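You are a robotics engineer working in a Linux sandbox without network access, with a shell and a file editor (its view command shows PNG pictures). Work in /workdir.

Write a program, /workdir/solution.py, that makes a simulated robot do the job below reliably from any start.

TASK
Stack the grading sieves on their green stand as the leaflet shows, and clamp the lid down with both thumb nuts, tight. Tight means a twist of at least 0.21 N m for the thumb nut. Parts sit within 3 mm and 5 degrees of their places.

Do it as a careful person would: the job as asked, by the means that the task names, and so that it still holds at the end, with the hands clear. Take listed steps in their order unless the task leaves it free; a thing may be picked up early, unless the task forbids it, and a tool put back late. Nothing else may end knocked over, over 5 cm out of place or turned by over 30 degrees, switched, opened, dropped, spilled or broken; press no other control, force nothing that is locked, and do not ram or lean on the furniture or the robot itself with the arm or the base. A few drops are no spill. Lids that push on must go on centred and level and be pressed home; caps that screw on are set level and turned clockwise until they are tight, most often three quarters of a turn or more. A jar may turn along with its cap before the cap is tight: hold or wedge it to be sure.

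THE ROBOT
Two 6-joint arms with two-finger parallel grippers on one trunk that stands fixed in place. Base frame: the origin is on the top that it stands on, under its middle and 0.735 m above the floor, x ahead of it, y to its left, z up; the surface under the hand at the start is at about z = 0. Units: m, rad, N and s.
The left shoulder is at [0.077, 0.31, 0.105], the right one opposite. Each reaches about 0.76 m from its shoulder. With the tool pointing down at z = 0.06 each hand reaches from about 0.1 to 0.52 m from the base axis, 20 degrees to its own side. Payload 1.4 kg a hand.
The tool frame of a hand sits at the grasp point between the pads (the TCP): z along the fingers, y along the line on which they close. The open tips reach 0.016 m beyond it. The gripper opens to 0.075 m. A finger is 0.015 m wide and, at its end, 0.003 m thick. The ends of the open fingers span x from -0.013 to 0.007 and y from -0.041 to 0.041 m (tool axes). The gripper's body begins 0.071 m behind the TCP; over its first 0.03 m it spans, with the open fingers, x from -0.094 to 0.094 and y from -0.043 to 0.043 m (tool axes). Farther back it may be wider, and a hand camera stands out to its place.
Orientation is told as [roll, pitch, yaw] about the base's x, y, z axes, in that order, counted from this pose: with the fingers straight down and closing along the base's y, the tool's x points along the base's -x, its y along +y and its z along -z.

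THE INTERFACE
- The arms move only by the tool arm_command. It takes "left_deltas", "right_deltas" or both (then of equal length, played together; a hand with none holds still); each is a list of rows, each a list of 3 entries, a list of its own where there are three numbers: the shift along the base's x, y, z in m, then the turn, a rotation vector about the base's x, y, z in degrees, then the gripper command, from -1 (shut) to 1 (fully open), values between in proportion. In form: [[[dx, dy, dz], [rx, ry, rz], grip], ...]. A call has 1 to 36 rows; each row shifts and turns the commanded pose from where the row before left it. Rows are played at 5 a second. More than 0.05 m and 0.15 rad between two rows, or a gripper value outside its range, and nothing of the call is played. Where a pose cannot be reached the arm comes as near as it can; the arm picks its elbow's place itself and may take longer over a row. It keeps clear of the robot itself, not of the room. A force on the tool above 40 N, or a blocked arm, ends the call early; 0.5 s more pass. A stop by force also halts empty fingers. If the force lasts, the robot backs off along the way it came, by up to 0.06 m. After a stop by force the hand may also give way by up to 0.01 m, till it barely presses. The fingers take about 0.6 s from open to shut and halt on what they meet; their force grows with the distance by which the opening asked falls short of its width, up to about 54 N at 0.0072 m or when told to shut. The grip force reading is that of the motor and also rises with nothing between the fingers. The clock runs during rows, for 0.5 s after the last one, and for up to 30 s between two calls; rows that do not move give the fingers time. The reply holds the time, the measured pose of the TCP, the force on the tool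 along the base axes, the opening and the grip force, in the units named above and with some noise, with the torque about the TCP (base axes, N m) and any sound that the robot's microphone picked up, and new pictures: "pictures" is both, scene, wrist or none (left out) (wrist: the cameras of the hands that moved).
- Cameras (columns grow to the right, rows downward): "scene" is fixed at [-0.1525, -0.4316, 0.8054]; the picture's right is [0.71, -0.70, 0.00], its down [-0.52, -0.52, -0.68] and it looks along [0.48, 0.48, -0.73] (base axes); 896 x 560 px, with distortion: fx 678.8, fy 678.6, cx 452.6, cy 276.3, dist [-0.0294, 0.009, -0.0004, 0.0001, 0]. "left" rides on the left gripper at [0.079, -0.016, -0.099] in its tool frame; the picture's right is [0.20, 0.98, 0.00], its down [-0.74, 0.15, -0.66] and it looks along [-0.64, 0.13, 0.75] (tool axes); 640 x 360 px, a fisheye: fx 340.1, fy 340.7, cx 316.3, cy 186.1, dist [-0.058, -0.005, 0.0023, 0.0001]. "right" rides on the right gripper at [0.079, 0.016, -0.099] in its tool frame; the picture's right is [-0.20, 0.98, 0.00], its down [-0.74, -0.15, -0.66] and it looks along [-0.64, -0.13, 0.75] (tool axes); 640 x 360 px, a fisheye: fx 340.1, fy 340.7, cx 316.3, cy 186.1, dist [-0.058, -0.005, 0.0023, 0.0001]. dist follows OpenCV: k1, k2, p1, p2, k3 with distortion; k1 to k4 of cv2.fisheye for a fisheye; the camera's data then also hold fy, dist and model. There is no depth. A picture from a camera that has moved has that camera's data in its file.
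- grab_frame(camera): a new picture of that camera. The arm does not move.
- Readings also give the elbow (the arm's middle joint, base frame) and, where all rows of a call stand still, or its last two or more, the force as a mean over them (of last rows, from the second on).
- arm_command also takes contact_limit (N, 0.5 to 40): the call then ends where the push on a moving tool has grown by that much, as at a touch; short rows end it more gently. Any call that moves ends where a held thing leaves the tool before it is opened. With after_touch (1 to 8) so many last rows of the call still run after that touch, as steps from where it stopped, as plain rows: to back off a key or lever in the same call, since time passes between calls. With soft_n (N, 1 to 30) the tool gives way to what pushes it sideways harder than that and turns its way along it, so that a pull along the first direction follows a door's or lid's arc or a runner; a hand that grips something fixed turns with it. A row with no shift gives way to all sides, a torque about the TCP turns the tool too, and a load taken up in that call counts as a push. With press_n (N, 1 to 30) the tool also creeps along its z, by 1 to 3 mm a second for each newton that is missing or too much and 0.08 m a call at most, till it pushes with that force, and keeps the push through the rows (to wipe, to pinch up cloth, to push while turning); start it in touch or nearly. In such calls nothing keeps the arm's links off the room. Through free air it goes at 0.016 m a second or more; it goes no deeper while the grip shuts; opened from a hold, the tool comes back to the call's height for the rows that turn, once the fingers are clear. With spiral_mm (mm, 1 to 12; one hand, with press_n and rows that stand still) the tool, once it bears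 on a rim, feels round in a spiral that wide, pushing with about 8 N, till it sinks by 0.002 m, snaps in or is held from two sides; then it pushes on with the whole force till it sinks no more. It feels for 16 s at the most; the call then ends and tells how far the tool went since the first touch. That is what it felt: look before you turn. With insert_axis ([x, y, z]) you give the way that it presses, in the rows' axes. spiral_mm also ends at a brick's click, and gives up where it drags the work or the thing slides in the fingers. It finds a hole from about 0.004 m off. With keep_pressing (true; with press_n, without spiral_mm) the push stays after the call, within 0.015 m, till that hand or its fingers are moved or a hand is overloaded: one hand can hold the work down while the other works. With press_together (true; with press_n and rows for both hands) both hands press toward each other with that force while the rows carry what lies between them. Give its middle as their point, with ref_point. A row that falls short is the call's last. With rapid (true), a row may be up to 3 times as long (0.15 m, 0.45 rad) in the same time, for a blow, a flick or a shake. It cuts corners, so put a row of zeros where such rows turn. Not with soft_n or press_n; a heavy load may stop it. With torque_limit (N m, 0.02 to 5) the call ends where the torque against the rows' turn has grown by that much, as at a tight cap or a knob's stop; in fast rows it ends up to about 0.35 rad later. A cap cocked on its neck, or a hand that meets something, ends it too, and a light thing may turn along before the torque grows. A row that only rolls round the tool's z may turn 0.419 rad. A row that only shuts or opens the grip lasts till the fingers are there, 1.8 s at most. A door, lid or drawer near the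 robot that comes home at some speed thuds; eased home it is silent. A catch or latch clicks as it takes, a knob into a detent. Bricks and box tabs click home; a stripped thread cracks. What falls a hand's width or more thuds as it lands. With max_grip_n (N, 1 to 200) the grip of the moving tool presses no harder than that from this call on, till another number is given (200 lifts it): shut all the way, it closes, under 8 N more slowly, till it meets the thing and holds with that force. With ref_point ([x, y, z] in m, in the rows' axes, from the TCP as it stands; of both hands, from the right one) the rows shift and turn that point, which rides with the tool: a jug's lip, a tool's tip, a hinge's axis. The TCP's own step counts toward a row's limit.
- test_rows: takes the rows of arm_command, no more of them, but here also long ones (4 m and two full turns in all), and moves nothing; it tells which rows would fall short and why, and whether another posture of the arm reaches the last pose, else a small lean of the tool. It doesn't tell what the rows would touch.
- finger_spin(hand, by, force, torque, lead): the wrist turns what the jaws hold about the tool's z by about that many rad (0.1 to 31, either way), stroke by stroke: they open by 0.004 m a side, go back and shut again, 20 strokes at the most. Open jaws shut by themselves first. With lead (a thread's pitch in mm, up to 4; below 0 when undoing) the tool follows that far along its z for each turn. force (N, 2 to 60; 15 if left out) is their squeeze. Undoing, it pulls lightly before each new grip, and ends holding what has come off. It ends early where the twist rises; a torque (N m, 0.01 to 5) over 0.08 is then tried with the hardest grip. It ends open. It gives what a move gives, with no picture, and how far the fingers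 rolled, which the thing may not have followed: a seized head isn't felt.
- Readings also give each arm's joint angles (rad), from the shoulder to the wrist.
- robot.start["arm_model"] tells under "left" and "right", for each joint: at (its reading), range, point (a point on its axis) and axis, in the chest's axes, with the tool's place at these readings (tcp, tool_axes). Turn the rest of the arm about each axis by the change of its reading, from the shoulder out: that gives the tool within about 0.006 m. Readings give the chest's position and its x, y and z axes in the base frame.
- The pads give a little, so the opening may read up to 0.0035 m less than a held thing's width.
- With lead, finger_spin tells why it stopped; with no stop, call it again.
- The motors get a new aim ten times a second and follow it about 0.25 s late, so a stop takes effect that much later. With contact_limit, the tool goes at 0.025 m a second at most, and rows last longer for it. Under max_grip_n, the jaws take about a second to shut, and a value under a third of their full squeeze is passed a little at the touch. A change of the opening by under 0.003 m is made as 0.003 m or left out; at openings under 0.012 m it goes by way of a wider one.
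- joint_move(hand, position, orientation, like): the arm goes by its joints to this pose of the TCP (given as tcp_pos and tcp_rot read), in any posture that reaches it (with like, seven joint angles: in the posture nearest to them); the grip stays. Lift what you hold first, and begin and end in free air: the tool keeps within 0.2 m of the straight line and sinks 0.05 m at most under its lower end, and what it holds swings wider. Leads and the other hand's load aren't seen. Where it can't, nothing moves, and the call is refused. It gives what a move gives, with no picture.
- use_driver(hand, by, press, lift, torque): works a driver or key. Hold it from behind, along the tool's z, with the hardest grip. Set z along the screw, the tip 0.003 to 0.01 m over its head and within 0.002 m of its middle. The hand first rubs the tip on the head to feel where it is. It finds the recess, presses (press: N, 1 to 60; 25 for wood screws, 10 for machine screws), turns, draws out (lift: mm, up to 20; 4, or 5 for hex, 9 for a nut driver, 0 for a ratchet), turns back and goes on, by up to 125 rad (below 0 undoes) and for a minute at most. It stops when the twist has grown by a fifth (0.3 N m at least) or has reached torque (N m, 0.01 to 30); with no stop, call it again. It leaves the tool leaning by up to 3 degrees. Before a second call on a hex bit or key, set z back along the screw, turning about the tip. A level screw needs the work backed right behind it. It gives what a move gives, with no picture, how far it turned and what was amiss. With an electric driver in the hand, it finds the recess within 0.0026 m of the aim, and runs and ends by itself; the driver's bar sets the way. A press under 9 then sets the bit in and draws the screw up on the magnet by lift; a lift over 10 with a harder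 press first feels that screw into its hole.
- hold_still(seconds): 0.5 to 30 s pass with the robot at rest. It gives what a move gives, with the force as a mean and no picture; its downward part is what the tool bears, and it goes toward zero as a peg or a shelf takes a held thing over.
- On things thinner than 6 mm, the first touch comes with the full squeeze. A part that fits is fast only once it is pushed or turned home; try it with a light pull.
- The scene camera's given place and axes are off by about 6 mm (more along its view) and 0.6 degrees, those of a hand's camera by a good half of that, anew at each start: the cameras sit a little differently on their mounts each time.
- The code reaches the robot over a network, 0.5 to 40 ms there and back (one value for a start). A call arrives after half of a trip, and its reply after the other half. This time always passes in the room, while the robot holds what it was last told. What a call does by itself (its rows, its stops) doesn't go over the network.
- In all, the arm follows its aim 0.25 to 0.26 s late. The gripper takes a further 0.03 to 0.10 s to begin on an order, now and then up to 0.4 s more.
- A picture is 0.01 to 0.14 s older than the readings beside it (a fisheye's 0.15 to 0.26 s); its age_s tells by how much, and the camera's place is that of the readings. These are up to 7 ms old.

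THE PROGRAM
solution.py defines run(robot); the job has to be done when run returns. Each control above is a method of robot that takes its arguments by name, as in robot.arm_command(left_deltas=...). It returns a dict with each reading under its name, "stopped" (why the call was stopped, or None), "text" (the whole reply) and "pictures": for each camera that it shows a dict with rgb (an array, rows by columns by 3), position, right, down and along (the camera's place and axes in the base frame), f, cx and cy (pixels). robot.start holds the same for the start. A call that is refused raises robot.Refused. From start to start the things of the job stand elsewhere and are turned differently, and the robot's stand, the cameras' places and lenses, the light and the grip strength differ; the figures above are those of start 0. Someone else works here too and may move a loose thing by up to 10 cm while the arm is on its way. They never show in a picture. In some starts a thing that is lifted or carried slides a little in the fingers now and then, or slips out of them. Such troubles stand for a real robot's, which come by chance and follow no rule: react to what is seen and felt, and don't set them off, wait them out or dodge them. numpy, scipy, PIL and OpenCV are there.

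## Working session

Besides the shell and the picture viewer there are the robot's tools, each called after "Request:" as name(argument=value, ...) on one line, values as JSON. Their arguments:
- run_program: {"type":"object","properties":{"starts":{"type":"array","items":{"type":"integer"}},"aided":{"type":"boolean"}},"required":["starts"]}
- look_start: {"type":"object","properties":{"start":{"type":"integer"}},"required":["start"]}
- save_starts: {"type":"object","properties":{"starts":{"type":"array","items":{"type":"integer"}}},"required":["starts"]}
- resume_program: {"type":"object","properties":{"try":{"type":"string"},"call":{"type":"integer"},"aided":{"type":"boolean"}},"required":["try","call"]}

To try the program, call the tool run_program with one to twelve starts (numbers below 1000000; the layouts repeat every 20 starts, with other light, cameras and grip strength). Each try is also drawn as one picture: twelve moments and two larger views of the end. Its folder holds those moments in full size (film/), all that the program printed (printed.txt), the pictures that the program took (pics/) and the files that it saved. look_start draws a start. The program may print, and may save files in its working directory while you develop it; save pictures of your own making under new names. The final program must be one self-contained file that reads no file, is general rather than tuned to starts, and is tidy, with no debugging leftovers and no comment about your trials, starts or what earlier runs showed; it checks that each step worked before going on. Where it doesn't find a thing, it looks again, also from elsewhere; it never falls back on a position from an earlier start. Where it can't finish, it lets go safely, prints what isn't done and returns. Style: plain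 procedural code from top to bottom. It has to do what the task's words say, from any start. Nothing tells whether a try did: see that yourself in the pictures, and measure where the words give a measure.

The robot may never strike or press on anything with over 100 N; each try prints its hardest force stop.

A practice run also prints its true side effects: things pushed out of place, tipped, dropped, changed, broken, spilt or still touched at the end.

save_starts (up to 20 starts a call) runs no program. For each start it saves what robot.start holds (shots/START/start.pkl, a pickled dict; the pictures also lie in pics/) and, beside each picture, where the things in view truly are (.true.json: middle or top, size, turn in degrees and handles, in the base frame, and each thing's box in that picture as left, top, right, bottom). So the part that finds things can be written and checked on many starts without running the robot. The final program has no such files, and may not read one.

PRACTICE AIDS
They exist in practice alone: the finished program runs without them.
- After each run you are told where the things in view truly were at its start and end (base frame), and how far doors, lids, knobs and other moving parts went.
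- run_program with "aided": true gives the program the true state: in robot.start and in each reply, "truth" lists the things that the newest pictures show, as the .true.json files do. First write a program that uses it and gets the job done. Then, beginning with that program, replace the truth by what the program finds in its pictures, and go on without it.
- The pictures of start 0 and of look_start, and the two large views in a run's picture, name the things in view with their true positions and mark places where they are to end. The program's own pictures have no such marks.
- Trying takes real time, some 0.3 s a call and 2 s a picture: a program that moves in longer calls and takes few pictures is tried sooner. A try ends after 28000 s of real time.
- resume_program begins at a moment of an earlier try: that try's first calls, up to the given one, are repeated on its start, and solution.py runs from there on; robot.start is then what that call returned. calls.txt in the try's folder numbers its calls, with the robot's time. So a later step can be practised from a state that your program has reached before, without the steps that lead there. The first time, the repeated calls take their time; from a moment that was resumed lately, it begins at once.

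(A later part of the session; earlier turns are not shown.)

```bash
cd /workdir/dev && cat p5_plan.py
```

```text
# ---------------------------------------------------------------- choosing grips and views
# A plan is a dict: its rating, the hand, the grip (the tool's pose in the thing's frame) and the tool's axes at the goal.

FEASIBLE, NUT_LEAN = 0.35, 34
OPEN = {"lid": 0.05, **{name: 0.036 for name in ORDER}, **{name: 0.046 for name in NUTS}}
WIDTH = {"lid": (0.021, 0.028), **{name: (0.0015, 0.007) for name in ORDER}, **{name: (0.0245, 0.032) for name in NUTS}}


def rating(hand, poses, gap, skip=()):
    """How well these true poses suit: about 1 with ample room in the joints and around the arm."""
    room = min(arm_room(hand, compose(pose, state["offset"][hand])) for pose in poses)
    if room < 0.06:
        return room
    own = hand_balls(hand, gap, None)
    balls = np.array([np.vstack([placed(own, pose), arm_balls(hand, joints_for(hand, pose))]) for pose in poses])
    wanted = np.minimum(0.003 + 0.17 * np.linalg.norm(balls[0, :, :3] - poses[0][0], axis=1), 0.03)
    leeway = (gaps(balls.reshape(-1, 4), skip).reshape(len(poses), -1) / wanted).min()
    variety = 0.04 * min(state["mishaps"], 3) * chance.normal()
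    return min(room / 0.2, leeway, 1) * (1 + variety) + 0.1 * min(room, 0.6) + 0.05 * min(leeway, 2)


def best(plans):
    return max(plans, key=lambda plan: plan["rating"], default={"rating": -1})


def grip_on(name, yaw, lean, side=1):
    """The tool's pose in a thing's frame: round a sieve's wall (the sieve on that side), the lid's knob or a nut's head."""
    R = tool_rot(yaw, lean)
    if name in ORDER:
        return UP * (SIEVE_HEIGHT - 0.004) + R @ [0.0025, -side * WALL_RADIUS, 0], R
    if name == "lid":
        return UP * (KNOB_TOP - 0.005) + R @ [0.002, 0, 0], R
    return UP * (NUT_MIDDLE + 0.001) - R @ [0.002, 0, 0.009], R


def pick_rating(hand, name, pose, grip):
    tool = compose(pose, grip)
    return rating(hand, [tool, shifted(tool, UP * 0.06)], OPEN[name], [name])


def way_in(pose):
    """From a place on the stand back to where the way in between the rods begins."""
    return [pose] + [shifted(pose, world["stand"][1] @ [-x, 0, 0.034]) for x in (0, 0.035, 0.07, 0.105)]


def next_seat():
    """The pose of the next part of the stack; the lid's is turned so that its holes meet the rods."""
    stand, count = world["stand"], len(world["stack"])
    if count == len(ORDER):
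        return at_height(stand[0], SEAT_FLOOR + count * SIEVE_PITCH), stand[1] @ rz(np.pi / 2)
    below = world["things"][world["stack"][-1]] if count else stand
    return at_height((stand[0] + below[0]) / 2, SEAT_FLOOR + count * SIEVE_PITCH), np.eye(3)


def plan_sieve(name, pose):
    plans, yaws = [], range(-180, 180, 10)
    for hand, side, (lean, liking) in product(SIDE, (1, -1), ((30, 0.0), (38, -0.15), (20, -0.05), (10, -0.2))):
        grips = [grip_on(name, yaw, lean, side) for yaw in yaws]
        picks = [pick_rating(hand, name, pose, grip) for grip in grips]
        if max(picks) > FEASIBLE:
            puts = [rating(hand, way_in(compose(next_seat(), grip)), 0.02, [name]) for grip in grips]
            plans.append({"rating": min(max(picks), max(puts)) + liking, "hand": hand, "grip": grips[np.argmax(picks)], "axes": grips[np.argmax(puts)][1]})
    return best(plans)


def plan_lid(name, pose):
    plans, seat = [], next_seat()
    for hand, yaw, (lean, liking) in product(SIDE, range(-180, 1, 10), ((30, 0.0), (38, -0.1), (23, -0.05))):
        goal = compose(seat, grip_on(name, yaw, lean))
        put = rating(hand, way_in(goal)[:4], 0.045, [name])
        for grip in (grip_on(name, yaw, lean), grip_on(name, yaw + 180, lean)) if put > FEASIBLE else ():
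            score = min(put, pick_rating(hand, name, pose, grip)) + liking - abs(yaw + 90) / 600
            plans.append({"rating": score, "hand": hand, "grip": grip, "axes": goal[1]})
    return best(plans)


def on_rod(k, z):
    return at_height(rod_foot(k), z), np.eye(3)


def stroke_range(hand, k, lean=NUT_LEAN):
    """The yaws at which a hand can begin and end a clockwise stroke at rod k, and one at which it can come from above."""
    skip = [k] + [name for name in NUTS if world["rods"].get(-k) != name]

    def suits(yaw, height):
        return rating(hand, [compose(on_rod(k, THREAD_START + height), grip_on(NUTS[0], yaw, lean))], OPEN[NUTS[0]], skip)

    yaws = bearing(hand, rod_foot(k)) + np.arange(60, -61, -5)
    run = max((list(run) for good, run in groupby(yaws, key=lambda yaw: suits(yaw, 0) > 0.5) if good), key=len, default=[])
    entries = [yaw for yaw in run[2:] if suits(yaw, 0.03) > 0.4]
    return (run[0], run[-1], entries[min(1, len(entries) - 1)]) if entries else (0, 0, 0)


def plan_nut(name, pose):
    plans, k = [], next(k for k in (-1, 1) if k not in world["rods"])
    for hand, (lean, liking) in product(SIDE, ((NUT_LEAN, 0.0), (26, -0.1), (40, -0.15))):
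        _, last, entry = stroke_range(hand, k, lean)
        for yaw in range(-180, 180, 10) if entry - last >= 30 else ():
            grip = grip_on(name, yaw, lean)
            plans.append({"rating": pick_rating(hand, name, pose, grip) + liking, "hand": hand, "grip": grip,
                          "axes": tool_rot(entry, lean), "rod": k, "last": last + 5})
    return best(plans)


def plan_for(name, pose):
    return (plan_sieve if name in ORDER else plan_lid if name == "lid" else plan_nut)(name, pose)


def lying(name, p, R):
    """The pose of a thing with these axes that touches the board at this place."""
    if name in NUTS:
        return resting_nut(p, R, BOARD_TOP)
    return at_height(p, BOARD_TOP + RIM_RADIUS * np.hypot(R[0, 2], R[1, 2])), R


def free_spots(name):
    """Places on the board with room for this thing, those in the middle of the arms' reach first."""
    room = 0.09 if name == "lid" else 0.06 if name in ORDER else 0.04
    spots = [world["board"][0] + world["board"][1] @ [x, y, 0] for x, y in product(np.arange(-0.09, 0.091, 0.03), np.arange(-0.34, 0.341, 0.04))]
    others = [(pose[0], 0.02 if other in NUTS else 0.085 if other == "lid" else RIM_RADIUS) for other, pose in world["things"].items() if other != name]
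    spots = [p for p in spots if box_gap(p[None], world["stand"], PLATE_HALF, 1)[0] > room
             and all(np.linalg.norm((p - q)[:2]) > room + size for q, size in others)]
    return sorted(spots, key=lambda p: np.linalg.norm(p - [0.28, 0.25 * (name in NUTS), 0]))


def plan_put_down(hand, name, grip, spots):
    """How a hand with this grip can lay the thing down as upright as may be: a plan with the thing's pose."""
    plans, axis = [], grip[1].T @ UP
    for spot, yaw, lean in product(spots, range(-120, 121, 30), (None, 35, 15, -5, -25)):
        R = tool_rot(bearing(hand, spot) + yaw, lean or 0)
        R = turn_onto(R @ axis, UP) @ R if lean is None else R
        pose = lying(name, spot, R @ grip[1].T)
        if name in NUTS or lean is None:
            score = pick_rating(hand, name, pose, grip)
            plans.append({"rating": min(score, 0.9) - tilt_of(pose[1]) / 400 if score > FEASIBLE else -1, "pose": pose})
    return best(plans)


def plan_relay(name, pose):
    """A way to take a thing that no hand can bring to its place at once, and lay it where or how it is easier to take."""
    picks, spots = [], free_spots(name)[:8]
    for hand, lean, side in product(SIDE, range(-30, 181, 15) if name in NUTS else (-10, 10, 30), (1, -1) if name in ORDER else (1,)):
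        grips = [grip_on(name, yaw, lean, side) for yaw in range(-180, 180, 15)]
        picks.append(best({"rating": pick_rating(hand, name, pose, grip), "hand": hand, "grip": grip} for grip in grips))
    plans = []
    for pick in picks:
        put = plan_put_down(pick["hand"], name, pick["grip"], spots) if pick["rating"] > FEASIBLE else {"rating": -1}
        if put["rating"] > 0:
            plans.append({**pick, "rating": put["rating"] + 0.1 * pick["rating"], "pose": put["pose"]})
    return best(plans)


def plan_view(point, distance):
    """A hand and a pose from which its camera has a free view of the point."""
    plans = []
    solids = [solid for name, pose in world["things"].items() if name in world["stack"] for solid in solids_of(name, pose)]
    for hand, yaw, lean in product(SIDE, range(-90, 91, 15), (-10, 5, 20, 35)):
        place, axes = state["mount"][hand]
        R = tool_rot(bearing(hand, point) + yaw, lean)
        eye = point - R @ unit(axes[:, 2] - 0.25 * axes[:, 1]) * distance
        pose = eye - R @ place, R
        room = arm_room(hand, compose(pose, state["offset"][hand]))
        if room > 0.08 and not hidden(eye, point + np.array([[0, 0.02, 0], [0, -0.02, 0], [0.02, 0, 0], [-0.02, 0, 0]]), solids).any():
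            leeway = gaps(np.vstack([placed(hand_balls(hand, 0.075, None), pose), arm_balls(hand, joints_for(hand, pose))])).min()
            score = min(room / 0.2, leeway / 0.035, 1) - abs(yaw) / 500 - abs(lean - 20) / 200 + 0.03 * min(state["mishaps"], 4) * chance.normal()
            plans.append({"rating": score - np.linalg.norm(point - arm_foot(hand)) / 2, "hand": hand, "pose": pose})
    return best(plans)
```

```bash
cd /workdir/dev && head -c 28000 p6_task.py
```

```text
# ---------------------------------------------------------------- looking for things

def other_hand(hand):
    return "right" if hand == "left" else "left"


def scene_picture():
    return call("grab_frame", camera="scene")["pictures"]["scene"]


def look_at(point, distance):
    """Brings a wrist camera to a view of the point. Returns the hand and the view, or None if there is no such view."""
    plan = plan_view(point, distance)
    if plan["rating"] < 0:
        return None
    park(other_hand(plan["hand"]))
    travel(plan["hand"], plan["pose"], 0.075)
    return {**look(plan["hand"]), "hand": plan["hand"]}


def learn_the_place(start):
    """Finds the stand, the leaflet and what else the first picture shows, and parks the arms."""
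    for hand in SIDE:
        state["mount"][hand] = find_mount(hand, camera(start["pictures"][hand]))[0]
        rise(hand)
    picture = start["pictures"]["scene"]
    for swing in (0.0, 0.6, -0.6, None):
        if find_fixture(camera(picture)):
            break
        if swing is None:
            raise Mishap("the stand is not to be seen")
        for hand in SIDE:
            play(hand, joint_path(hand, [joints_for(hand, state["aim"][hand]), parking_joints(hand) + [swing * SIDE[hand], 0, 0, 0, 0, 0]]))
        picture = scene_picture()
    find_leaflet(scene_view(picture))
    survey(scene_view(picture))


def find(name):
    """Looks for a thing, from one place after another, until its pose is known."""
    if name in world["things"]:
        return
    survey(scene_view(scene_picture()))
    board = world["board"]
    hint = state["hints"].get(name, board[0])
    points = [board[0] + board[1] @ [x, y, 0] for x, y in product((-0.08, 0.13), (-0.4, -0.2, 0.0, 0.2, 0.4))]
    points += [board[0] + board[1] @ [x, y, 0] for x, y in ((0, -0.6), (0, 0.55), (-0.2, -0.1), (0.3, 0.35), (0.3, -0.45))]
    likely = [hint] if name in state["hints"] else [board[0] + board[1] @ [-0.02, y, 0] for y in (-0.29, 0.29)]
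    for point in likely + sorted(points, key=lambda p: np.linalg.norm(p - hint)):
        if name in world["things"]:
            return
        view = look_at(at_height(point, 0.02), 0.3)
        if view:
            survey(view)
    if name not in world["things"]:
        raise Mishap(f"the {name} is nowhere to be seen")


def forget(name, where):
    state["hints"][name] = at_height(where, 0)
    world["things"].pop(name, None)


def locate(hand, name, shift):
    """Takes a new look at a lying thing that is about that far from where it was believed to be."""
    old = world["things"][name]
    level = old[0][2] < 0.012 and tilt_of(old[1]) < 5 and abs(box_gap(old[0][None], world["board"], BOARD_HALF, 1)[0]) > 0.02
    height, tilt = (0.0007, 0.02) if level else (0.003, 0.1)
    view = look(hand, {name: [shift, shift, height, tilt, tilt, 12 * shift * (name == "lid")]})
    pose = view["poses"][name]
    mistaken = name in ORDER and band_name(view, pose) not in (name, None)
    if mistaken or not view["located"] or agreement(view, [name])[1] < 0.6:
        forget(name, old[0])
        survey(view)
        raise Mishap(f"the {name} is not where it was")
    world["things"][name] = pose
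    return pose


def study_nut(name):
    """Finds out from close by how a nut lies."""
    middle = middle_of(world["things"][name])
    view = look_at(middle, 0.19)
    if view:
        forget(name, middle)
        find_nuts(view)
        if name not in world["things"]:
            raise Mishap(f"the {name} is not where it was")


# ---------------------------------------------------------------- taking, carrying and placing

def gripping(hand, name):
    return WIDTH[name][0] <= opening(hand) <= WIDTH[name][1]


def held_pose(hand):
    return compose(true_pose(hand), state["held"][hand][1])


def check_hold(hand):
    """Makes sure that the hand still holds its load, and sees how that sits in the fingers."""
    name = state["held"][hand][0]
    for shift, turn in ((0.002, 0.04), (0.007, 0.2)) if gripping(hand, name) else ():
        view = look(hand, {name: [shift] * 3 + [turn, turn, turn * (name == "lid")]})
        if agreement(view, [name])[1] > 0.6:
            state["held"][hand] = name, compose(invert(view["tool"]), view["poses"][name])
            return
    raise Mishap(f"the {name} has slipped")


def pick(name, plan):
    hand, grip = plan["hand"], plan["grip"]
    park(other_hand(hand))
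    travel(hand, shifted(compose(world["things"][name], grip), UP * 0.06), OPEN[name])
    above = shifted(compose(locate(hand, name, 0.006), grip), UP * 0.025)
    slide(hand, above)
    settle(hand, above, 0.0015)
    tool = compose(locate(hand, name, 0.002), grip)
    slide(hand, tool, 0.008)
    if settle(hand, tool) > 0.003:
        forget(name, tool[0])
        raise Mishap(f"the hand met something on its way to the {name}")
    play(hand, [0])
    if not gripping(hand, name):
        forget(name, tool[0])
        raise Mishap(f"the fingers missed the {name}")
    state["held"][hand] = name, compose(invert(true_pose(hand)), world["things"].pop(name))
    slide(hand, shifted(tool, UP * 0.06))
    check_hold(hand)


def tool_for(hand, target, axes, height=0.0):
    """The tool's pose, with about these axes, that holds the load so high above the target."""
    name, held = state["held"][hand]
    R = turn_onto(axes @ held[1][:, 2], target[1][:, 2]) @ axes
    if name == "lid":
        R = rz(np.radians((yaw_of(target[1]) - yaw_of(R @ held[1]) + 90) % 180 - 90)) @ R
    return target[0] + UP * height - R @ held[0], R


def steer(hand, target, axes, drop, gain):
    """Lowers the aim by that much and corrects the load's place over the target. Returns its height and its miss."""
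    p, R = state["aim"][hand]
    miss = at_height(target[0] - held_pose(hand)[0], 0)
    turn = difference(tool_for(hand, target, axes), true_pose(hand))[3:]
    play(hand, [(p + gain * miss - UP * drop, rot(0.5 * gain * turn) @ R)], rest=1)
    offset = held_pose(hand)[0] - target[0]
    return offset[2], np.hypot(offset[0], offset[1])


def sag_of(hand):
    """How far the hand hangs below its aim."""
    return state["aim"][hand][0][2] - read_pose(hand)[0][2]


def lower(hand, target, axes, entry):
    """Lowers the load until it presses on something; it is free till `entry` above the target. Returns the free sag."""
    height, miss = held_pose(hand)[0][2] - target[0][2], 1
    for _ in range(12):
        if height < entry + 0.003 and miss < 0.0005:
            break
        height, miss = steer(hand, target, axes, np.clip(height - entry - 0.0018, 0, 0.003), 0.7)
    sag = sag_of(hand)
    for _ in range(int(height / 0.003) + 6):
        steer(hand, target, axes, 0.003, 0.3)
        if sag - sag_of(hand) > 0.0055:
            break
    return sag


def seated(pose, target):
    miss = pose[0] - target[0]
    return np.hypot(miss[0], miss[1]) < 0.0035 and -0.005 < miss[2] < 0.0022 and tilt_of(pose[1]) < 4


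def insert(hand, target, axes, entry):
    """Lowers the load into its place, trying a little to each side where it stays on the rim. Returns the free sag."""
    for ahead, aside in ((0, 0), (-1, 0), (1, 0), (0, 1), (0, -1), (-2, 0), (2, 0)):
        slide(hand, tool_for(hand, target, axes, entry + 0.012), 0.008)
        settle(hand, tool_for(hand, target, axes, entry + 0.012), 0.0015, 2)
        check_hold(hand)
        sag = lower(hand, shifted(target, rz(np.radians(yaw_of(-axes))) @ [ahead, aside, 0] * 0.0011), axes, entry)
        if held_pose(hand)[0][2] < target[0][2] + 0.6 * entry:
            check_hold(hand)
            if seated(held_pose(hand), target):
                return sag
    raise Mishap(f"the {state['held'][hand][0]} does not go into its place")


def let_go(hand, gap, sag):
    """Takes the push off and opens the fingers."""
    name, pose = state["held"][hand][0], held_pose(hand)
    play(hand, [shifted(state["aim"][hand], UP * (sag - sag_of(hand))), None, gap])
    state["held"][hand], world["things"][name] = None, pose


def withdraw(hand, height=0.04):
    """Lifts the hand out of where it is, if the arm can."""
    goal = shifted(true_pose(hand), UP * height)
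    if goal[0][2] < 0.3 and arm_room(hand, as_read(hand, goal)) > -0.1:
        slide(hand, goal)


def put_down(hand, pose=None):
    """Lays the load on a free spot of the board."""
    name, held = state["held"][hand]
    pose = pose or plan_put_down(hand, name, invert(held), free_spots(name)[:20]).get("pose")
    if not pose:
        raise Mishap(f"there is no room to put the {name} down")
    axes = pose[1] @ held[1].T
    travel(hand, tool_for(hand, pose, axes, 0.06))
    check_hold(hand)
    slide(hand, tool_for(hand, pose, axes, 0.015))
    let_go(hand, OPEN[name], lower(hand, pose, axes, 0.003))
    withdraw(hand, 0.06)


def fetch(name):
    """Takes a thing with a grip in which it can be brought to its place. Returns the plan."""
    for _ in range(5):
        find(name)
        if name in NUTS:
            study_nut(name)
        plan = plan_for(name, world["things"][name])
        note("plan", name, plan)
        if plan["rating"] > FEASIBLE:
            pick(name, plan)
            return plan
        plan = plan_relay(name, world["things"][name])
        note("relay", name, plan)
        if plan["rating"] < 0:
            forget(name, world["things"][name][0])
            break
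        pick(name, plan)
        put_down(plan["hand"], plan["pose"])
    raise Mishap(f"no hand can take the {name} as it lies")


def stack(name):
    """Sets a round part or the lid on the stack."""
    plan, seat = fetch(name), next_seat()
    hand, axes = plan["hand"], plan["axes"]
    way = way_in(tool_for(hand, seat, axes))
    travel(hand, way[3 if name == "lid" else 4])
    check_hold(hand)
    slide(hand, tool_for(hand, seat, axes, 0.034))
    check_hold(hand)
    entry = ROD_TOP - BAR_LOW - seat[0][2] if name == "lid" else SIEVE_HEIGHT - SIEVE_PITCH
    let_go(hand, 0.045 if name == "lid" else 0.02, insert(hand, seat, axes, entry))
    withdraw(hand, 0.035)
    pose = locate(hand, name, 0.002)
    if not seated(pose, seat):
        raise Mishap(f"the {name} sits askew")
    world["things"][name] = at_height(pose[0], seat[0][2]), turn_onto(pose[1][:, 2], UP) @ pose[1]
    world["stack"].append(name)


# ---------------------------------------------------------------- the nuts

def start_nut(name):
    """Sets a nut on a free rod and gives it its first turn."""
    plan = fetch(name)
    hand, axes, k = plan["hand"], plan["axes"], plan["rod"]
    target = on_rod(k, THREAD_START)
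    travel(hand, tool_for(hand, target, axes, 0.03))
    check_hold(hand)
    sag = insert(hand, target, axes, ROD_TOP - THREAD_START)
    lead = difference(state["aim"][hand], as_read(hand, tool_for(hand, target, axes)))[2]
    turns = np.radians(np.linspace(0, plan["last"] - yaw_of(-axes), 14)[1:])
    play(hand, [shifted(as_read(hand, tool_for(hand, target, rz(turn) @ axes)), UP * lead) for turn in turns])
    let_go(hand, OPEN[name], sag)
    world["things"][name] = target
    nut_height(hand, name)
    world["rods"][k] = name


def nut_height(hand, name):
    """Looks how far down its rod a nut is."""
    old = world["things"][name]
    view = look(hand, {name: [0.001, 0.001, 0.002, 0, 0, 0]})
    pose = view["poses"][name]
    if agreement(view, [name])[1] < 0.55 or np.linalg.norm((pose[0] - old[0])[:2]) > 0.003 or pose[0][2] > THREAD_START + 0.002:
        forget(name, old[0])
        world["rods"] = {k: other for k, other in world["rods"].items() if other != name}
        raise Mishap(f"the {name} is not on its rod")
    world["things"][name] = at_height(old[0], pose[0][2]), old[1]
    return pose[0][2]


def round_nut(name, yaw):
    return compose(world["things"][name], grip_on(name, yaw, NUT_LEAN))


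def swing(work, a, b, press=0.0):
    """Rows that turn the tool about a nut's axis from one yaw to another."""
    yaws = a + (b - a) * eased(int(abs(a - b) / 16) + 1)
    return [shifted(as_read(work["hand"], round_nut(work["nut"], yaw)), work["lead"] - UP * press) for yaw in yaws]


def twist(hand):
    return state["reading"][hand + "_wrist_torque"][2]


def reach_nut(k):
    """Brings the open fingers round the nut on rod k, ready for a stroke.

    Returns what the strokes need: hand, nut, first and last yaw, the aim's lead, and the twist read in an empty stroke.
    """
    name = world["rods"][k]
    ranges = {hand: stroke_range(hand, k) for hand in SIDE}
    hand = max(SIDE, key=lambda hand: ranges[hand][0] - ranges[hand][1] + 30 * (hand == "left"))
    first, last, entry = ranges[hand]
    if first - last < 25:
        raise Mishap(f"no hand can turn the {name}")
    work = {"lead": np.zeros(3), **state["sweeps"].get((hand, k), {}), "hand": hand, "nut": name, "first": first, "last": last}
    park(other_hand(hand))
    if np.linalg.norm(true_pose(hand)[0] - round_nut(name, entry)[0]) > 0.02:
        travel(hand, shifted(round_nut(name, entry), UP * 0.033), OPEN[name])
        nut_height(hand, name)
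        slide(hand, shifted(round_nut(name, entry), UP * 0.004), 0.008)
    play(hand, [OPEN[name]] + swing(work, yaw_of(-true_pose(hand)[1]), first, -0.004), rapid=True)
    if "idle" not in work:
        yaws, leads, twists = np.linspace(first, last, 4), [], []
        for before, yaw in zip(np.r_[first, yaws], yaws):
            play(hand, swing(work, before, yaw, -0.003), rest=3, rapid=True)
            twists.append(twist(hand))
            leads.append(state["aim"][hand][0] - read_pose(hand)[0])
            nut_height(hand, name)
        state["sweeps"][hand, k] = {"lead": UP * np.mean(leads, 0), "idle": np.mean(twists[1:])}
        work.update(state["sweeps"][hand, k])
        note("sweep", np.round(np.array(leads) * 1e3, 1).tolist(), twists)
        play(hand, swing(work, last, first), rest=1, rapid=True)
    return work


def run_down(k):
    """Spins the nut on rod k down, with a light grip, until it is just above the lid's bar."""
    bar, height, stalls = world["things"]["lid"][0][2] + BAR_TOP, world["things"][world["rods"][k]][0][2], 0
    if height < bar + 0.0015:
        return
    work = reach_nut(k)
    hand, name, first, last = work["hand"], work["nut"], work["first"], work["last"]
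    per_stroke = PITCH * (first - last) / 360
    while height > bar + per_stroke:
        strokes = min(int((height - bar) / per_stroke), 4)
        for _ in range(strokes):
            forth = swing(work, first, last, 0.006 * (height > THREAD_START - 0.001))
            play(hand, [2 * NUT_RADIUS - 0.003] + forth + [None, OPEN[name] - 0.004] + swing(work, last, first), rapid=True)
        before, height = height, nut_height(hand, name)
        note("run", name, strokes, round(height * 1e3, 2), "lag", np.round((true_pose(hand)[0] - round_nut(name, first)[0]) * 1e3, 1))
        if height > before - 0.3 * strokes * per_stroke:
            stalls += 1
            if height < bar + 0.0015:
                break
            if stalls > 2:
                raise Mishap(f"the {name} does not run down")


def tighten(k):
    """Turns the nut on rod k until it takes the full twist. Returns the degrees that the hand turned for that."""
    work = reach_nut(k)
    hand, name, first, last = work["hand"], work["nut"], work["first"], work["last"]
    turned = 0
    for _ in range(12):
        play(hand, swing(work, first, first) + [None, 0])
        yaw, twists = first, [0, 0]
        while yaw > last + 4 and min(twists[-2:]) < TWIST:
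            step = min(5 if max(twists[-2:]) > 0.2 else 12, yaw - last)
            play(hand, swing(work, yaw, yaw - step), rest=3)
            yaw -= step
            twists.append(twist(hand) - work["idle"])
        note("tighten", name, np.round(twists, 2), opening(hand))
        turned += first - yaw
        play(hand, [OPEN[name]])
        if min(twists[-2:]) >= TWIST:
            withdraw(hand, 0.03)
            return turned
        play(hand, swing(work, yaw, first), rapid=True)
    raise Mishap(f"the {name} does not get tight")


def clamp():
    """Puts both nuts on and runs them down, then tightens them in turn, so that the lid stays level."""
    for name in NUTS:
        if name not in world["rods"].values():
            start_nut(name)
        run_down(next(k for k, other in world["rods"].items() if other == name))
    turned = []
    for k in list(world["rods"])[::-1] * 4:
        turned.append(tighten(k))
        if len(turned) > 2 and turned[-1] <= 40:
            return
    raise Mishap("the nuts do not stay tight")


# ---------------------------------------------------------------- the job

def recover():
    """Frees the hands after a mishap."""
    for hand in SIDE:
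        if state["held"][hand] and not gripping(hand, state["held"][hand][0]):
            forget(state["held"][hand][0], held_pose(hand)[0])
            state["held"][hand] = None
        if not state["held"][hand] and opening(hand) < 0.04:
            play(hand, [opening(hand) + 0.018])
        if clearance(hand, [true_pose(hand)], opening(hand), state["held"][hand])[0] < 0.012:
            withdraw(hand)
        if state["held"][hand]:
            put_down(hand)


def keep_trying(step, *arguments):
    state["mishaps"] = 0
    while True:
        try:
            if state["mishaps"]:
                recover()
            return step(*arguments)
        except Mishap as mishap:
            state["mishaps"] += 1
            if state["mishaps"] > 8:
                raise
            print(f"Trying again: {mishap}.")


def run(robot):
    begin(robot)
    try:
        learn_the_place(robot.start)
        for name in ORDER + ("lid",):
            keep_trying(find, name)
        for name in ORDER + ("lid",):
            keep_trying(stack, name)
        keep_trying(clamp)
        for hand in SIDE:
            keep_trying(park, hand)
        print("The grader is stacked and both nuts are tight.")
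    except Mishap as mishap:
        print(f"Not done: {mishap}.")
```

```bash
cd /workdir/dev && tail -c +28001 p6_task.py; cat dbg.py; cat b.sh mk.sh
```

```text
import pickle, copy, traceback, time
np.set_printoptions(precision=4, suppress=True, linewidth=200)
LOG = []
_call, _look = call, look
def call(name, **kw):
    r = _call(name, **kw)
    state['ncall'] = state.get('ncall', 0) + (name != 'grab_frame')
    if r.get('truth'): state['truth'] = {**state.get('truth', {}), **{t['name'] + ('' if t['name'] != 'thumb nut' else str(i)): t for i, t in enumerate(r['truth'])}}; state['truth_now'] = r['truth']
    if r.get('pictures'): state['pic'] = r['pictures']
    if r.get('stopped'): print('   STOP', name, r['stopped'])
    for l in r.get('text', '').split('\n'):
        if 'sound' in l or 'hear' in l: print('   SOUND', state['ncall'], l)
    if 't' in r: state['t'] = r['t']
    state['reply'] = r
    return r
def snapshot():
    return copy.deepcopy(({k: v for k, v in state.items() if k not in ('robot', 'reading', 'pic', 'reply', 'truth', 'truth_now', 'scene')}, {k: v for k, v in state['reading'].items() if k.startswith(('left_', 'right_'))}, world))
def overlay(cam, pose, edges, solids=(), scale=1.5):
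    im = cv2.resize(((cam['rgb'][..., ::-1] / 255.) ** .75 * 255).astype(np.uint8), None, fx=scale, fy=scale, interpolation=cv2.INTER_CUBIC)
    for e in edges.values():
        for u in project(cam, pose, edge_places(pose[0], e)[~hidden(pose[0], edge_places(pose[0], e), solids)]):
            if np.abs(u).max() < 3000: cv2.circle(im, tuple(np.round(((u + .5) * scale - .5) * 16).astype(int)), 10, (0, 255, 0), -1, cv2.LINE_AA, 4)
    return im
def look(hand, free=None, picture=None, **kw):
    picture = picture or still_picture(hand)
    snap = snapshot(); before = true_pose(hand)
    fit = _look(hand, free, picture, **kw)
    n = len(LOG)
    LOG.append(dict(hand=hand, free=free, kw=kw, pic={**picture, 'rgb': None}, snap=snap, truth=state.get('truth_now'), x=fit['x'], poses=fit['poses'], tool=fit['tool'], seen=fit['seen'], ncall=state.get('ncall')))
    d = difference(fit['tool'], before)
    print(f"   look{n} c{state.get('ncall')} {hand[0]} {'ok' if fit['located'] else 'LOST'} d", np.round(d[:3] * 1e3, 1), np.round(np.degrees(d[3:]), 1), 'sd', np.round(np.sqrt(np.diag(fit['cov'])[:3]) * 1e3, 1), ' '.join(f'{k}:{a}/{b:.2f}' for k, (a, b) in fit['seen'].items() if a), *[f"| {k} {np.round(fit['poses'][k][0] * 1e3, 1)} tilt {tilt_of(fit['poses'][k][1]):.1f}" for k in free or {}])
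    cv2.imwrite(f'look{n:03d}.jpg', overlay(fit['cam'], *fit['model'](fit['x'])), [1, 80])
    return fit
def show(hand, tag=''):
    r = state['reading']; p, R = true_pose(hand); d = difference(read_pose(hand), state['aim'][hand])
    print(tag, 'c%s' % state.get('ncall'), 'p', np.round(p * 1e3, 1), 'lag', np.round(d[:3] * 1e3, 1), np.round(np.degrees(d[3:]), 1), 'F', r[hand + '_contact_force'], 'T', r[hand + '_wrist_torque'], 'open', r[hand + '_opening'], r[hand + '_finger_force'])
NAMES = {'catch pan': 'pan', 'fine sieve': 'fine', 'medium sieve': 'medium', 'coarse sieve': 'coarse', 'clamp lid': 'lid'}
def world_from_truth(truth):
    n = 0
    for t in truth:
        c, a = np.array(t['centre']), np.radians(t['yaw'])
        if t['name'] in NAMES: world['things'][NAMES[t['name']]] = (at_height(c, t['foot_top_z'][0]), rz(a))
        elif t['name'] == 'thumb nut': world['things'][f'nut{n}'] = (at_height(c, t['foot_top_z'][0]), np.eye(3)); n += 1
        elif t['name'] == 'sieve leaflet': world['leaflet'] = (at_height(c, 0) - [.0965, 0, 0], rz(a + np.pi / 2))
        else: world['stand' if 'stand' in t['name'] else 'board'] = (at_height(c, 0), rz(a + np.pi / 2))
def tell(*names):
    r = call('grab_frame', camera='scene')
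    for t in r.get('truth', []):
        if any(n in t['name'] for n in names): print('   TRUE', t['name'], t['centre'], 'yaw', t['yaw'], 'tilt', t['tilt'], t['foot_top_z'])
def save():
    pickle.dump(LOG, open('log.pkl', 'wb')); pickle.dump(snapshot(), open('end.pkl', 'wb'))

def resume(robot, path):
    s, r, w = pickle.load(open(path, 'rb'))
    begin(robot); state.update(s); state['reading'].update(r); state['reading'].update({k: v for k, v in robot.start.items() if k.startswith(('left_', 'right_'))}); world.update(w)
def note(*a):
    def f(v):
        if isinstance(v, dict): return '{' + ', '.join(f'{k}: {f(x)}' for k, x in v.items()) + '}'
        if isinstance(v, tuple) and len(v) == 2 and np.shape(v[1]) == (3, 3): return f"{np.round(v[0] * 1e3, 1)}" + f(v[1])
        if np.shape(v) == (3, 3): return f"<yaw {yaw_of(v * np.sign(v[2, 2])):.0f} tilt {tilt_of(v):.0f}>"
        return f'{v:.2f}' if isinstance(v, float) else str(v)
    print('  ', *map(f, a))
#RUNTIME
import builtins
TRACE = open('trace.txt', 'w')
def print(*a, **k):
    builtins.print(*a, file=TRACE, flush=True)
    if a and str(a[0]).startswith(('Trying', 'Not done', 'The grader', 'Traceback', '!')): builtins.print(f"c{state.get('ncall')}", *a)
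def traced(fn, after=False):
    def g(*a, **k):
        if not after: print('>>', fn.__name__, f"c{state.get('ncall')} t{state.get('t')}", *[x for x in a if isinstance(x, (str, int))])
        r = fn(*a, **k)
        if after: show(a[0], '     ' + fn.__name__)
        return r
    return g
for _n in ('find', 'pick', 'insert', 'put_down', 'stack', 'start_nut', 'run_down', 'tighten', 'recover', 'study_nut', 'look_at'): globals()[_n] = traced(globals()[_n])
for _n in ('lower',): globals()[_n] = traced(globals()[_n], True)
_steer = steer
def steer(*a):
    r = _steer(*a); state.setdefault('steps', []).append('%.1f/%.1f/%.1f' % (r[0] * 1e3, r[1] * 1e3, sag_of(a[0]) * 1e3)); return r
_lower = lower
def lower(*a):
    state['steps'] = []
    r = _lower(*a); print('        h/miss/sag', *state['steps']); return r
_run = run
def run(robot):
    t = time.time()
    try: _run(robot)
    except Exception: print(traceback.format_exc())
    print('! calls', state.get('ncall'), 'looks', len(LOG), 'real %.0f s' % (time.time() - t))
    save()
#!/bin/bash
cd /workdir/dev; ./mk.sh p1_head.py p2_vision.py p3_motion.py p4_survey.py p5_plan.py p6_task.py dbg.py "$@"
#!/bin/bash
cd /workdir/dev; cat "$@" > ../solution.py; python3 -m py_compile ../solution.py
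```

```bash
cd /workdir/runs && ls | tail -15; ls 023_start28 | head -20; grep -n "Trying\|>> stack\|>> start_nut" 023_start28/trace.txt | head -30
```

```text
021_start2
022_start2
022_start3
023_start21
023_start22
023_start24
023_start25
023_start26
023_start27
023_start28
023_start29
023_start30
023_start32
023_start33
023_start37
calls.txt
end.pkl
film
film.png
log.pkl
look000.jpg
look001.jpg
look002.jpg
look003.jpg
look004.jpg
look005.jpg
look006.jpg
look007.jpg
look008.jpg
look009.jpg
look010.jpg
look011.jpg
look012.jpg
look013.jpg
look014.jpg
17:>> stack c6 t20.1 pan
32:>> stack c41 t63.2 fine
40:Trying again: the fine is not where it was.
42:>> stack c48 t83.9 fine
57:>> stack c87 t134.4 medium
72:>> stack c122 t183.5 coarse
87:>> stack c155 t230.2 lid
122:Trying again: the lid does not go into its place.
128:>> stack c289 t384.9 lid
163:Trying again: the lid does not go into its place.
169:>> stack c428 t541.4 lid
177:Trying again: the lid has slipped.
179:>> stack c444 t561.0 lid
203:>> start_nut c517 t645.9 first nut
243:>> start_nut c617 t842.2 second nut
```

```bash
cd /workdir/dev && cat ol.py t9.py t15.py t17.py sub.py
```

```text
import sys,json,glob,os
for f in ('p1_head','p2_vision','p3_motion'): exec(open(f'/workdir/dev/{f}.py').read())
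for f in ('p4_survey','p5_plan','p6_task'):
    if os.path.exists(f'/workdir/dev/{f}.py'): exec(open(f'/workdir/dev/{f}.py').read())
raw_look=look
exec(open('/workdir/dev/dbg.py').read().split('#RUNTIME')[0])
from mont import mont
def loadpic(f):
    p=json.load(open(f[:-4]+'.json')); p['rgb']=cv2.imread(f)[...,::-1].copy(); return p
def loadlog(d):
    L=pickle.load(open(d+'/log.pkl','rb'))
    fs=sorted([f for f in glob.glob(d+'/pics/*.png') if 'scene' not in f and '/000_' not in f],key=lambda f:int(os.path.basename(f).split('_')[0]))
    for e,f in zip(L,fs[-len(L):]): e['pic']['rgb']=cv2.imread(f)[...,::-1].copy(); e['file']=f
    return L
def restore(e):
    s,r,w=copy.deepcopy(e['snap']);state.clear();state.update(s);state['reading']=r;world.clear();world.update(w)
def rundir(n): return glob.glob(f'/workdir/runs/{int(n):03d}_*')[0]
exec(open('/workdir/dev/ol.py').read())
class Rb: pass
def load(s):
    r=Rb(); r.start=pickle.load(open(f'/workdir/shots/{s}/start.pkl','rb')); begin(r)
    T={}
    for c in ['scene','left','right']:
        for t in json.load(open(f'/workdir/shots/{s}/pics/000_{c}.true.json'))['things']: T[(t['name'],tuple(t['centre']))]=t
    world['leaflet']=(np.array([.475,.05,0]),np.eye(3))
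    world_from_truth(list(T.values())); return r
def wall_grip(foot, yaw, lean, side):
    R = tool_rot(yaw, lean)
    return foot + UP * (SIEVE_HEIGHT - 0.004) - side * WALL_RADIUS * R[:, 1], R
if __name__=='__main__':
  for s in map(int,sys.argv[1:]):
    load(s); print('start',s,world['stand'][0])
    for n,name in enumerate(ORDER):
        seat=at_height(world['stand'][0],PLATE_TOP+n*SIEVE_PITCH)
        for hand in SIDE:
            out=[]
            for lean in (0,10,20,30,40):
                for side in (1,-1):
                    res=[]
                    for foot,up,gap in ((world['things'][name][0],.045,.04),(seat,.03,.02)):
                        best=(-1,0,0,0)
                        for yaw in range(-180,180,10):
                            g=wall_grip(foot,yaw,lean,side); P=[g,shifted(g,UP*up)]
                            jr=min(joint_room(joints_for(hand,p)) for p in P)
                            if jr<0.03: continue
                            c=clearance(hand,P,gap,None,(name,'arm','plate','ground')+tuple(world['stack'])).min()
                            sc=min(c/.025,jr/.25)
                            if sc>best[0]: best=(sc,yaw,round(c*1e3),round(jr,2))
                        res.append(best)
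                    out.append((round(min(res[0][0],res[1][0]),2),lean,side,res[0][1:],res[1][1:]))
            out.sort(reverse=True)
            print('  ',name,hand,[tuple(float(v) if np.isscalar(v) else tuple(map(float,v)) for v in o) for o in out[:2]])
        world['things'][name]=(seat,np.eye(3)); world['stack'].append(name)
exec(open('/workdir/dev/t9.py').read().split("def wall_grip")[0])
NOTES=[]
def note(*a): NOTES.append(a)
def truth_world(s):
    r=load(s); W=copy.deepcopy(world)
    if os.path.exists(f'/workdir/runs/017_start{s}/scene.pkl'):
        p,T=pickle.load(open(f'/workdir/runs/017_start{s}/scene.pkl','rb'))[0]
        old=W['things']; world['things']={}; world_from_truth(T)
        for k,v in world['things'].items():
            if not any(np.linalg.norm(v[0]-o[0])<.01 for o in old.values()): old[k+'x' if k in old else k]=v
    return r,W
def judge(W,shift):
    out=''
    for kind,name,q,n,pose in NOTES:
        if pose is None or kind!='nut': continue
        k,d=min(((k,np.linalg.norm(pose[0][:2]-shift[:2]-v[0][:2])) for k,v in W['things'].items()),key=lambda a:a[1])
        good=d<.015 and (k==name or (kind=='nut' and k.startswith('nut')))
        out+=f" {name}:{q:.2f}/{n}"+(f"({d*1e3:.0f})" if good else f"!!{k if d<.03 else np.round(pose[0][:2],2)}")
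    NOTES.clear(); return out
if __name__=='__main__':
  for s in map(int,sys.argv[1:]):
    r,W=truth_world(s); world.clear(); world.update(things={},stack=[])
    t=time.time(); cam=camera(r.start['pictures']['scene']); ok=find_fixture(cam)
    if not ok: print(s,'NO FIXTURE'); continue
    view=scene_view(r.start['pictures']['scene']); find_leaflet(view); shift=world['stand'][0]-W['stand'][0]
    t1=time.time(); survey(view)
    if 'medium' not in world['things']: find_nuts(view)
    print(s,np.round(shift[:2]*1e3),round(yaw_of(world['stand'][1]),1),'leaf',np.round((world['leaflet'][0]-W['leaflet'][0]-shift)[:2]*1e3),'%.1f %.1fs'%(t1-t,time.time()-t1),judge(W,shift),'MISSING',[k for k in ORDER+('lid',)+NUTS if k not in world['things']])
exec(open('/workdir/dev/t9.py').read().split("def wall_grip")[0])
def setup(s):
    r=load(s); state['mount']={h:find_mount(h,camera(r.start['pictures'][h]))[0] for h in SIDE}
    for i in (0,1):
        if f'nut{i}' in world['things']: world['things'][NUTS[i]]=world['things'].pop(f'nut{i}')
    if abs(world['leaflet'][0][1]-.05)<1e-9: world['leaflet']=(world['board'][0]+[.175,-.08,0],np.eye(3))
if __name__=='__main__':
  for s in map(int,sys.argv[1:]):
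    setup(s); out=f'{s:2d}'; t=time.time()
    for name in ORDER+('lid',):
        if name in world['things']:
            p=plan_for(name,world['things'][name]); out+=f" {name[:3]} {p.get('hand','-')[0]}{p['rating']:.2f}"
        world['things'][name]=next_seat(); world['stack'].append(name)
    for name in NUTS:
        if name in world['things']:
            p=plan_for(name,world['things'][name]); out+=f" nut {p.get('hand','-')[0]}{p['rating']:.2f}"
            v=plan_view(world['things'][name][0]+.012*UP,.19); out+=f" view {v['rating']:.2f}"
    print(out,[(h[0],k,int(np.subtract(*stroke_range(h,k)[:2])),int(np.subtract(*stroke_range(h,k)[:0:-1]))) for h in SIDE for k in (1,-1)],'%.1fs'%(time.time()-t))
def sub(f, a, b, n=1):
    f = '/workdir/dev/' + f
    s = open(f).read(); assert s.count(a) >= 1, (f, a); assert n == 0 or s.count(a) == n, (f, a, s.count(a)); open(f, 'w').write(s.replace(a, b))
```

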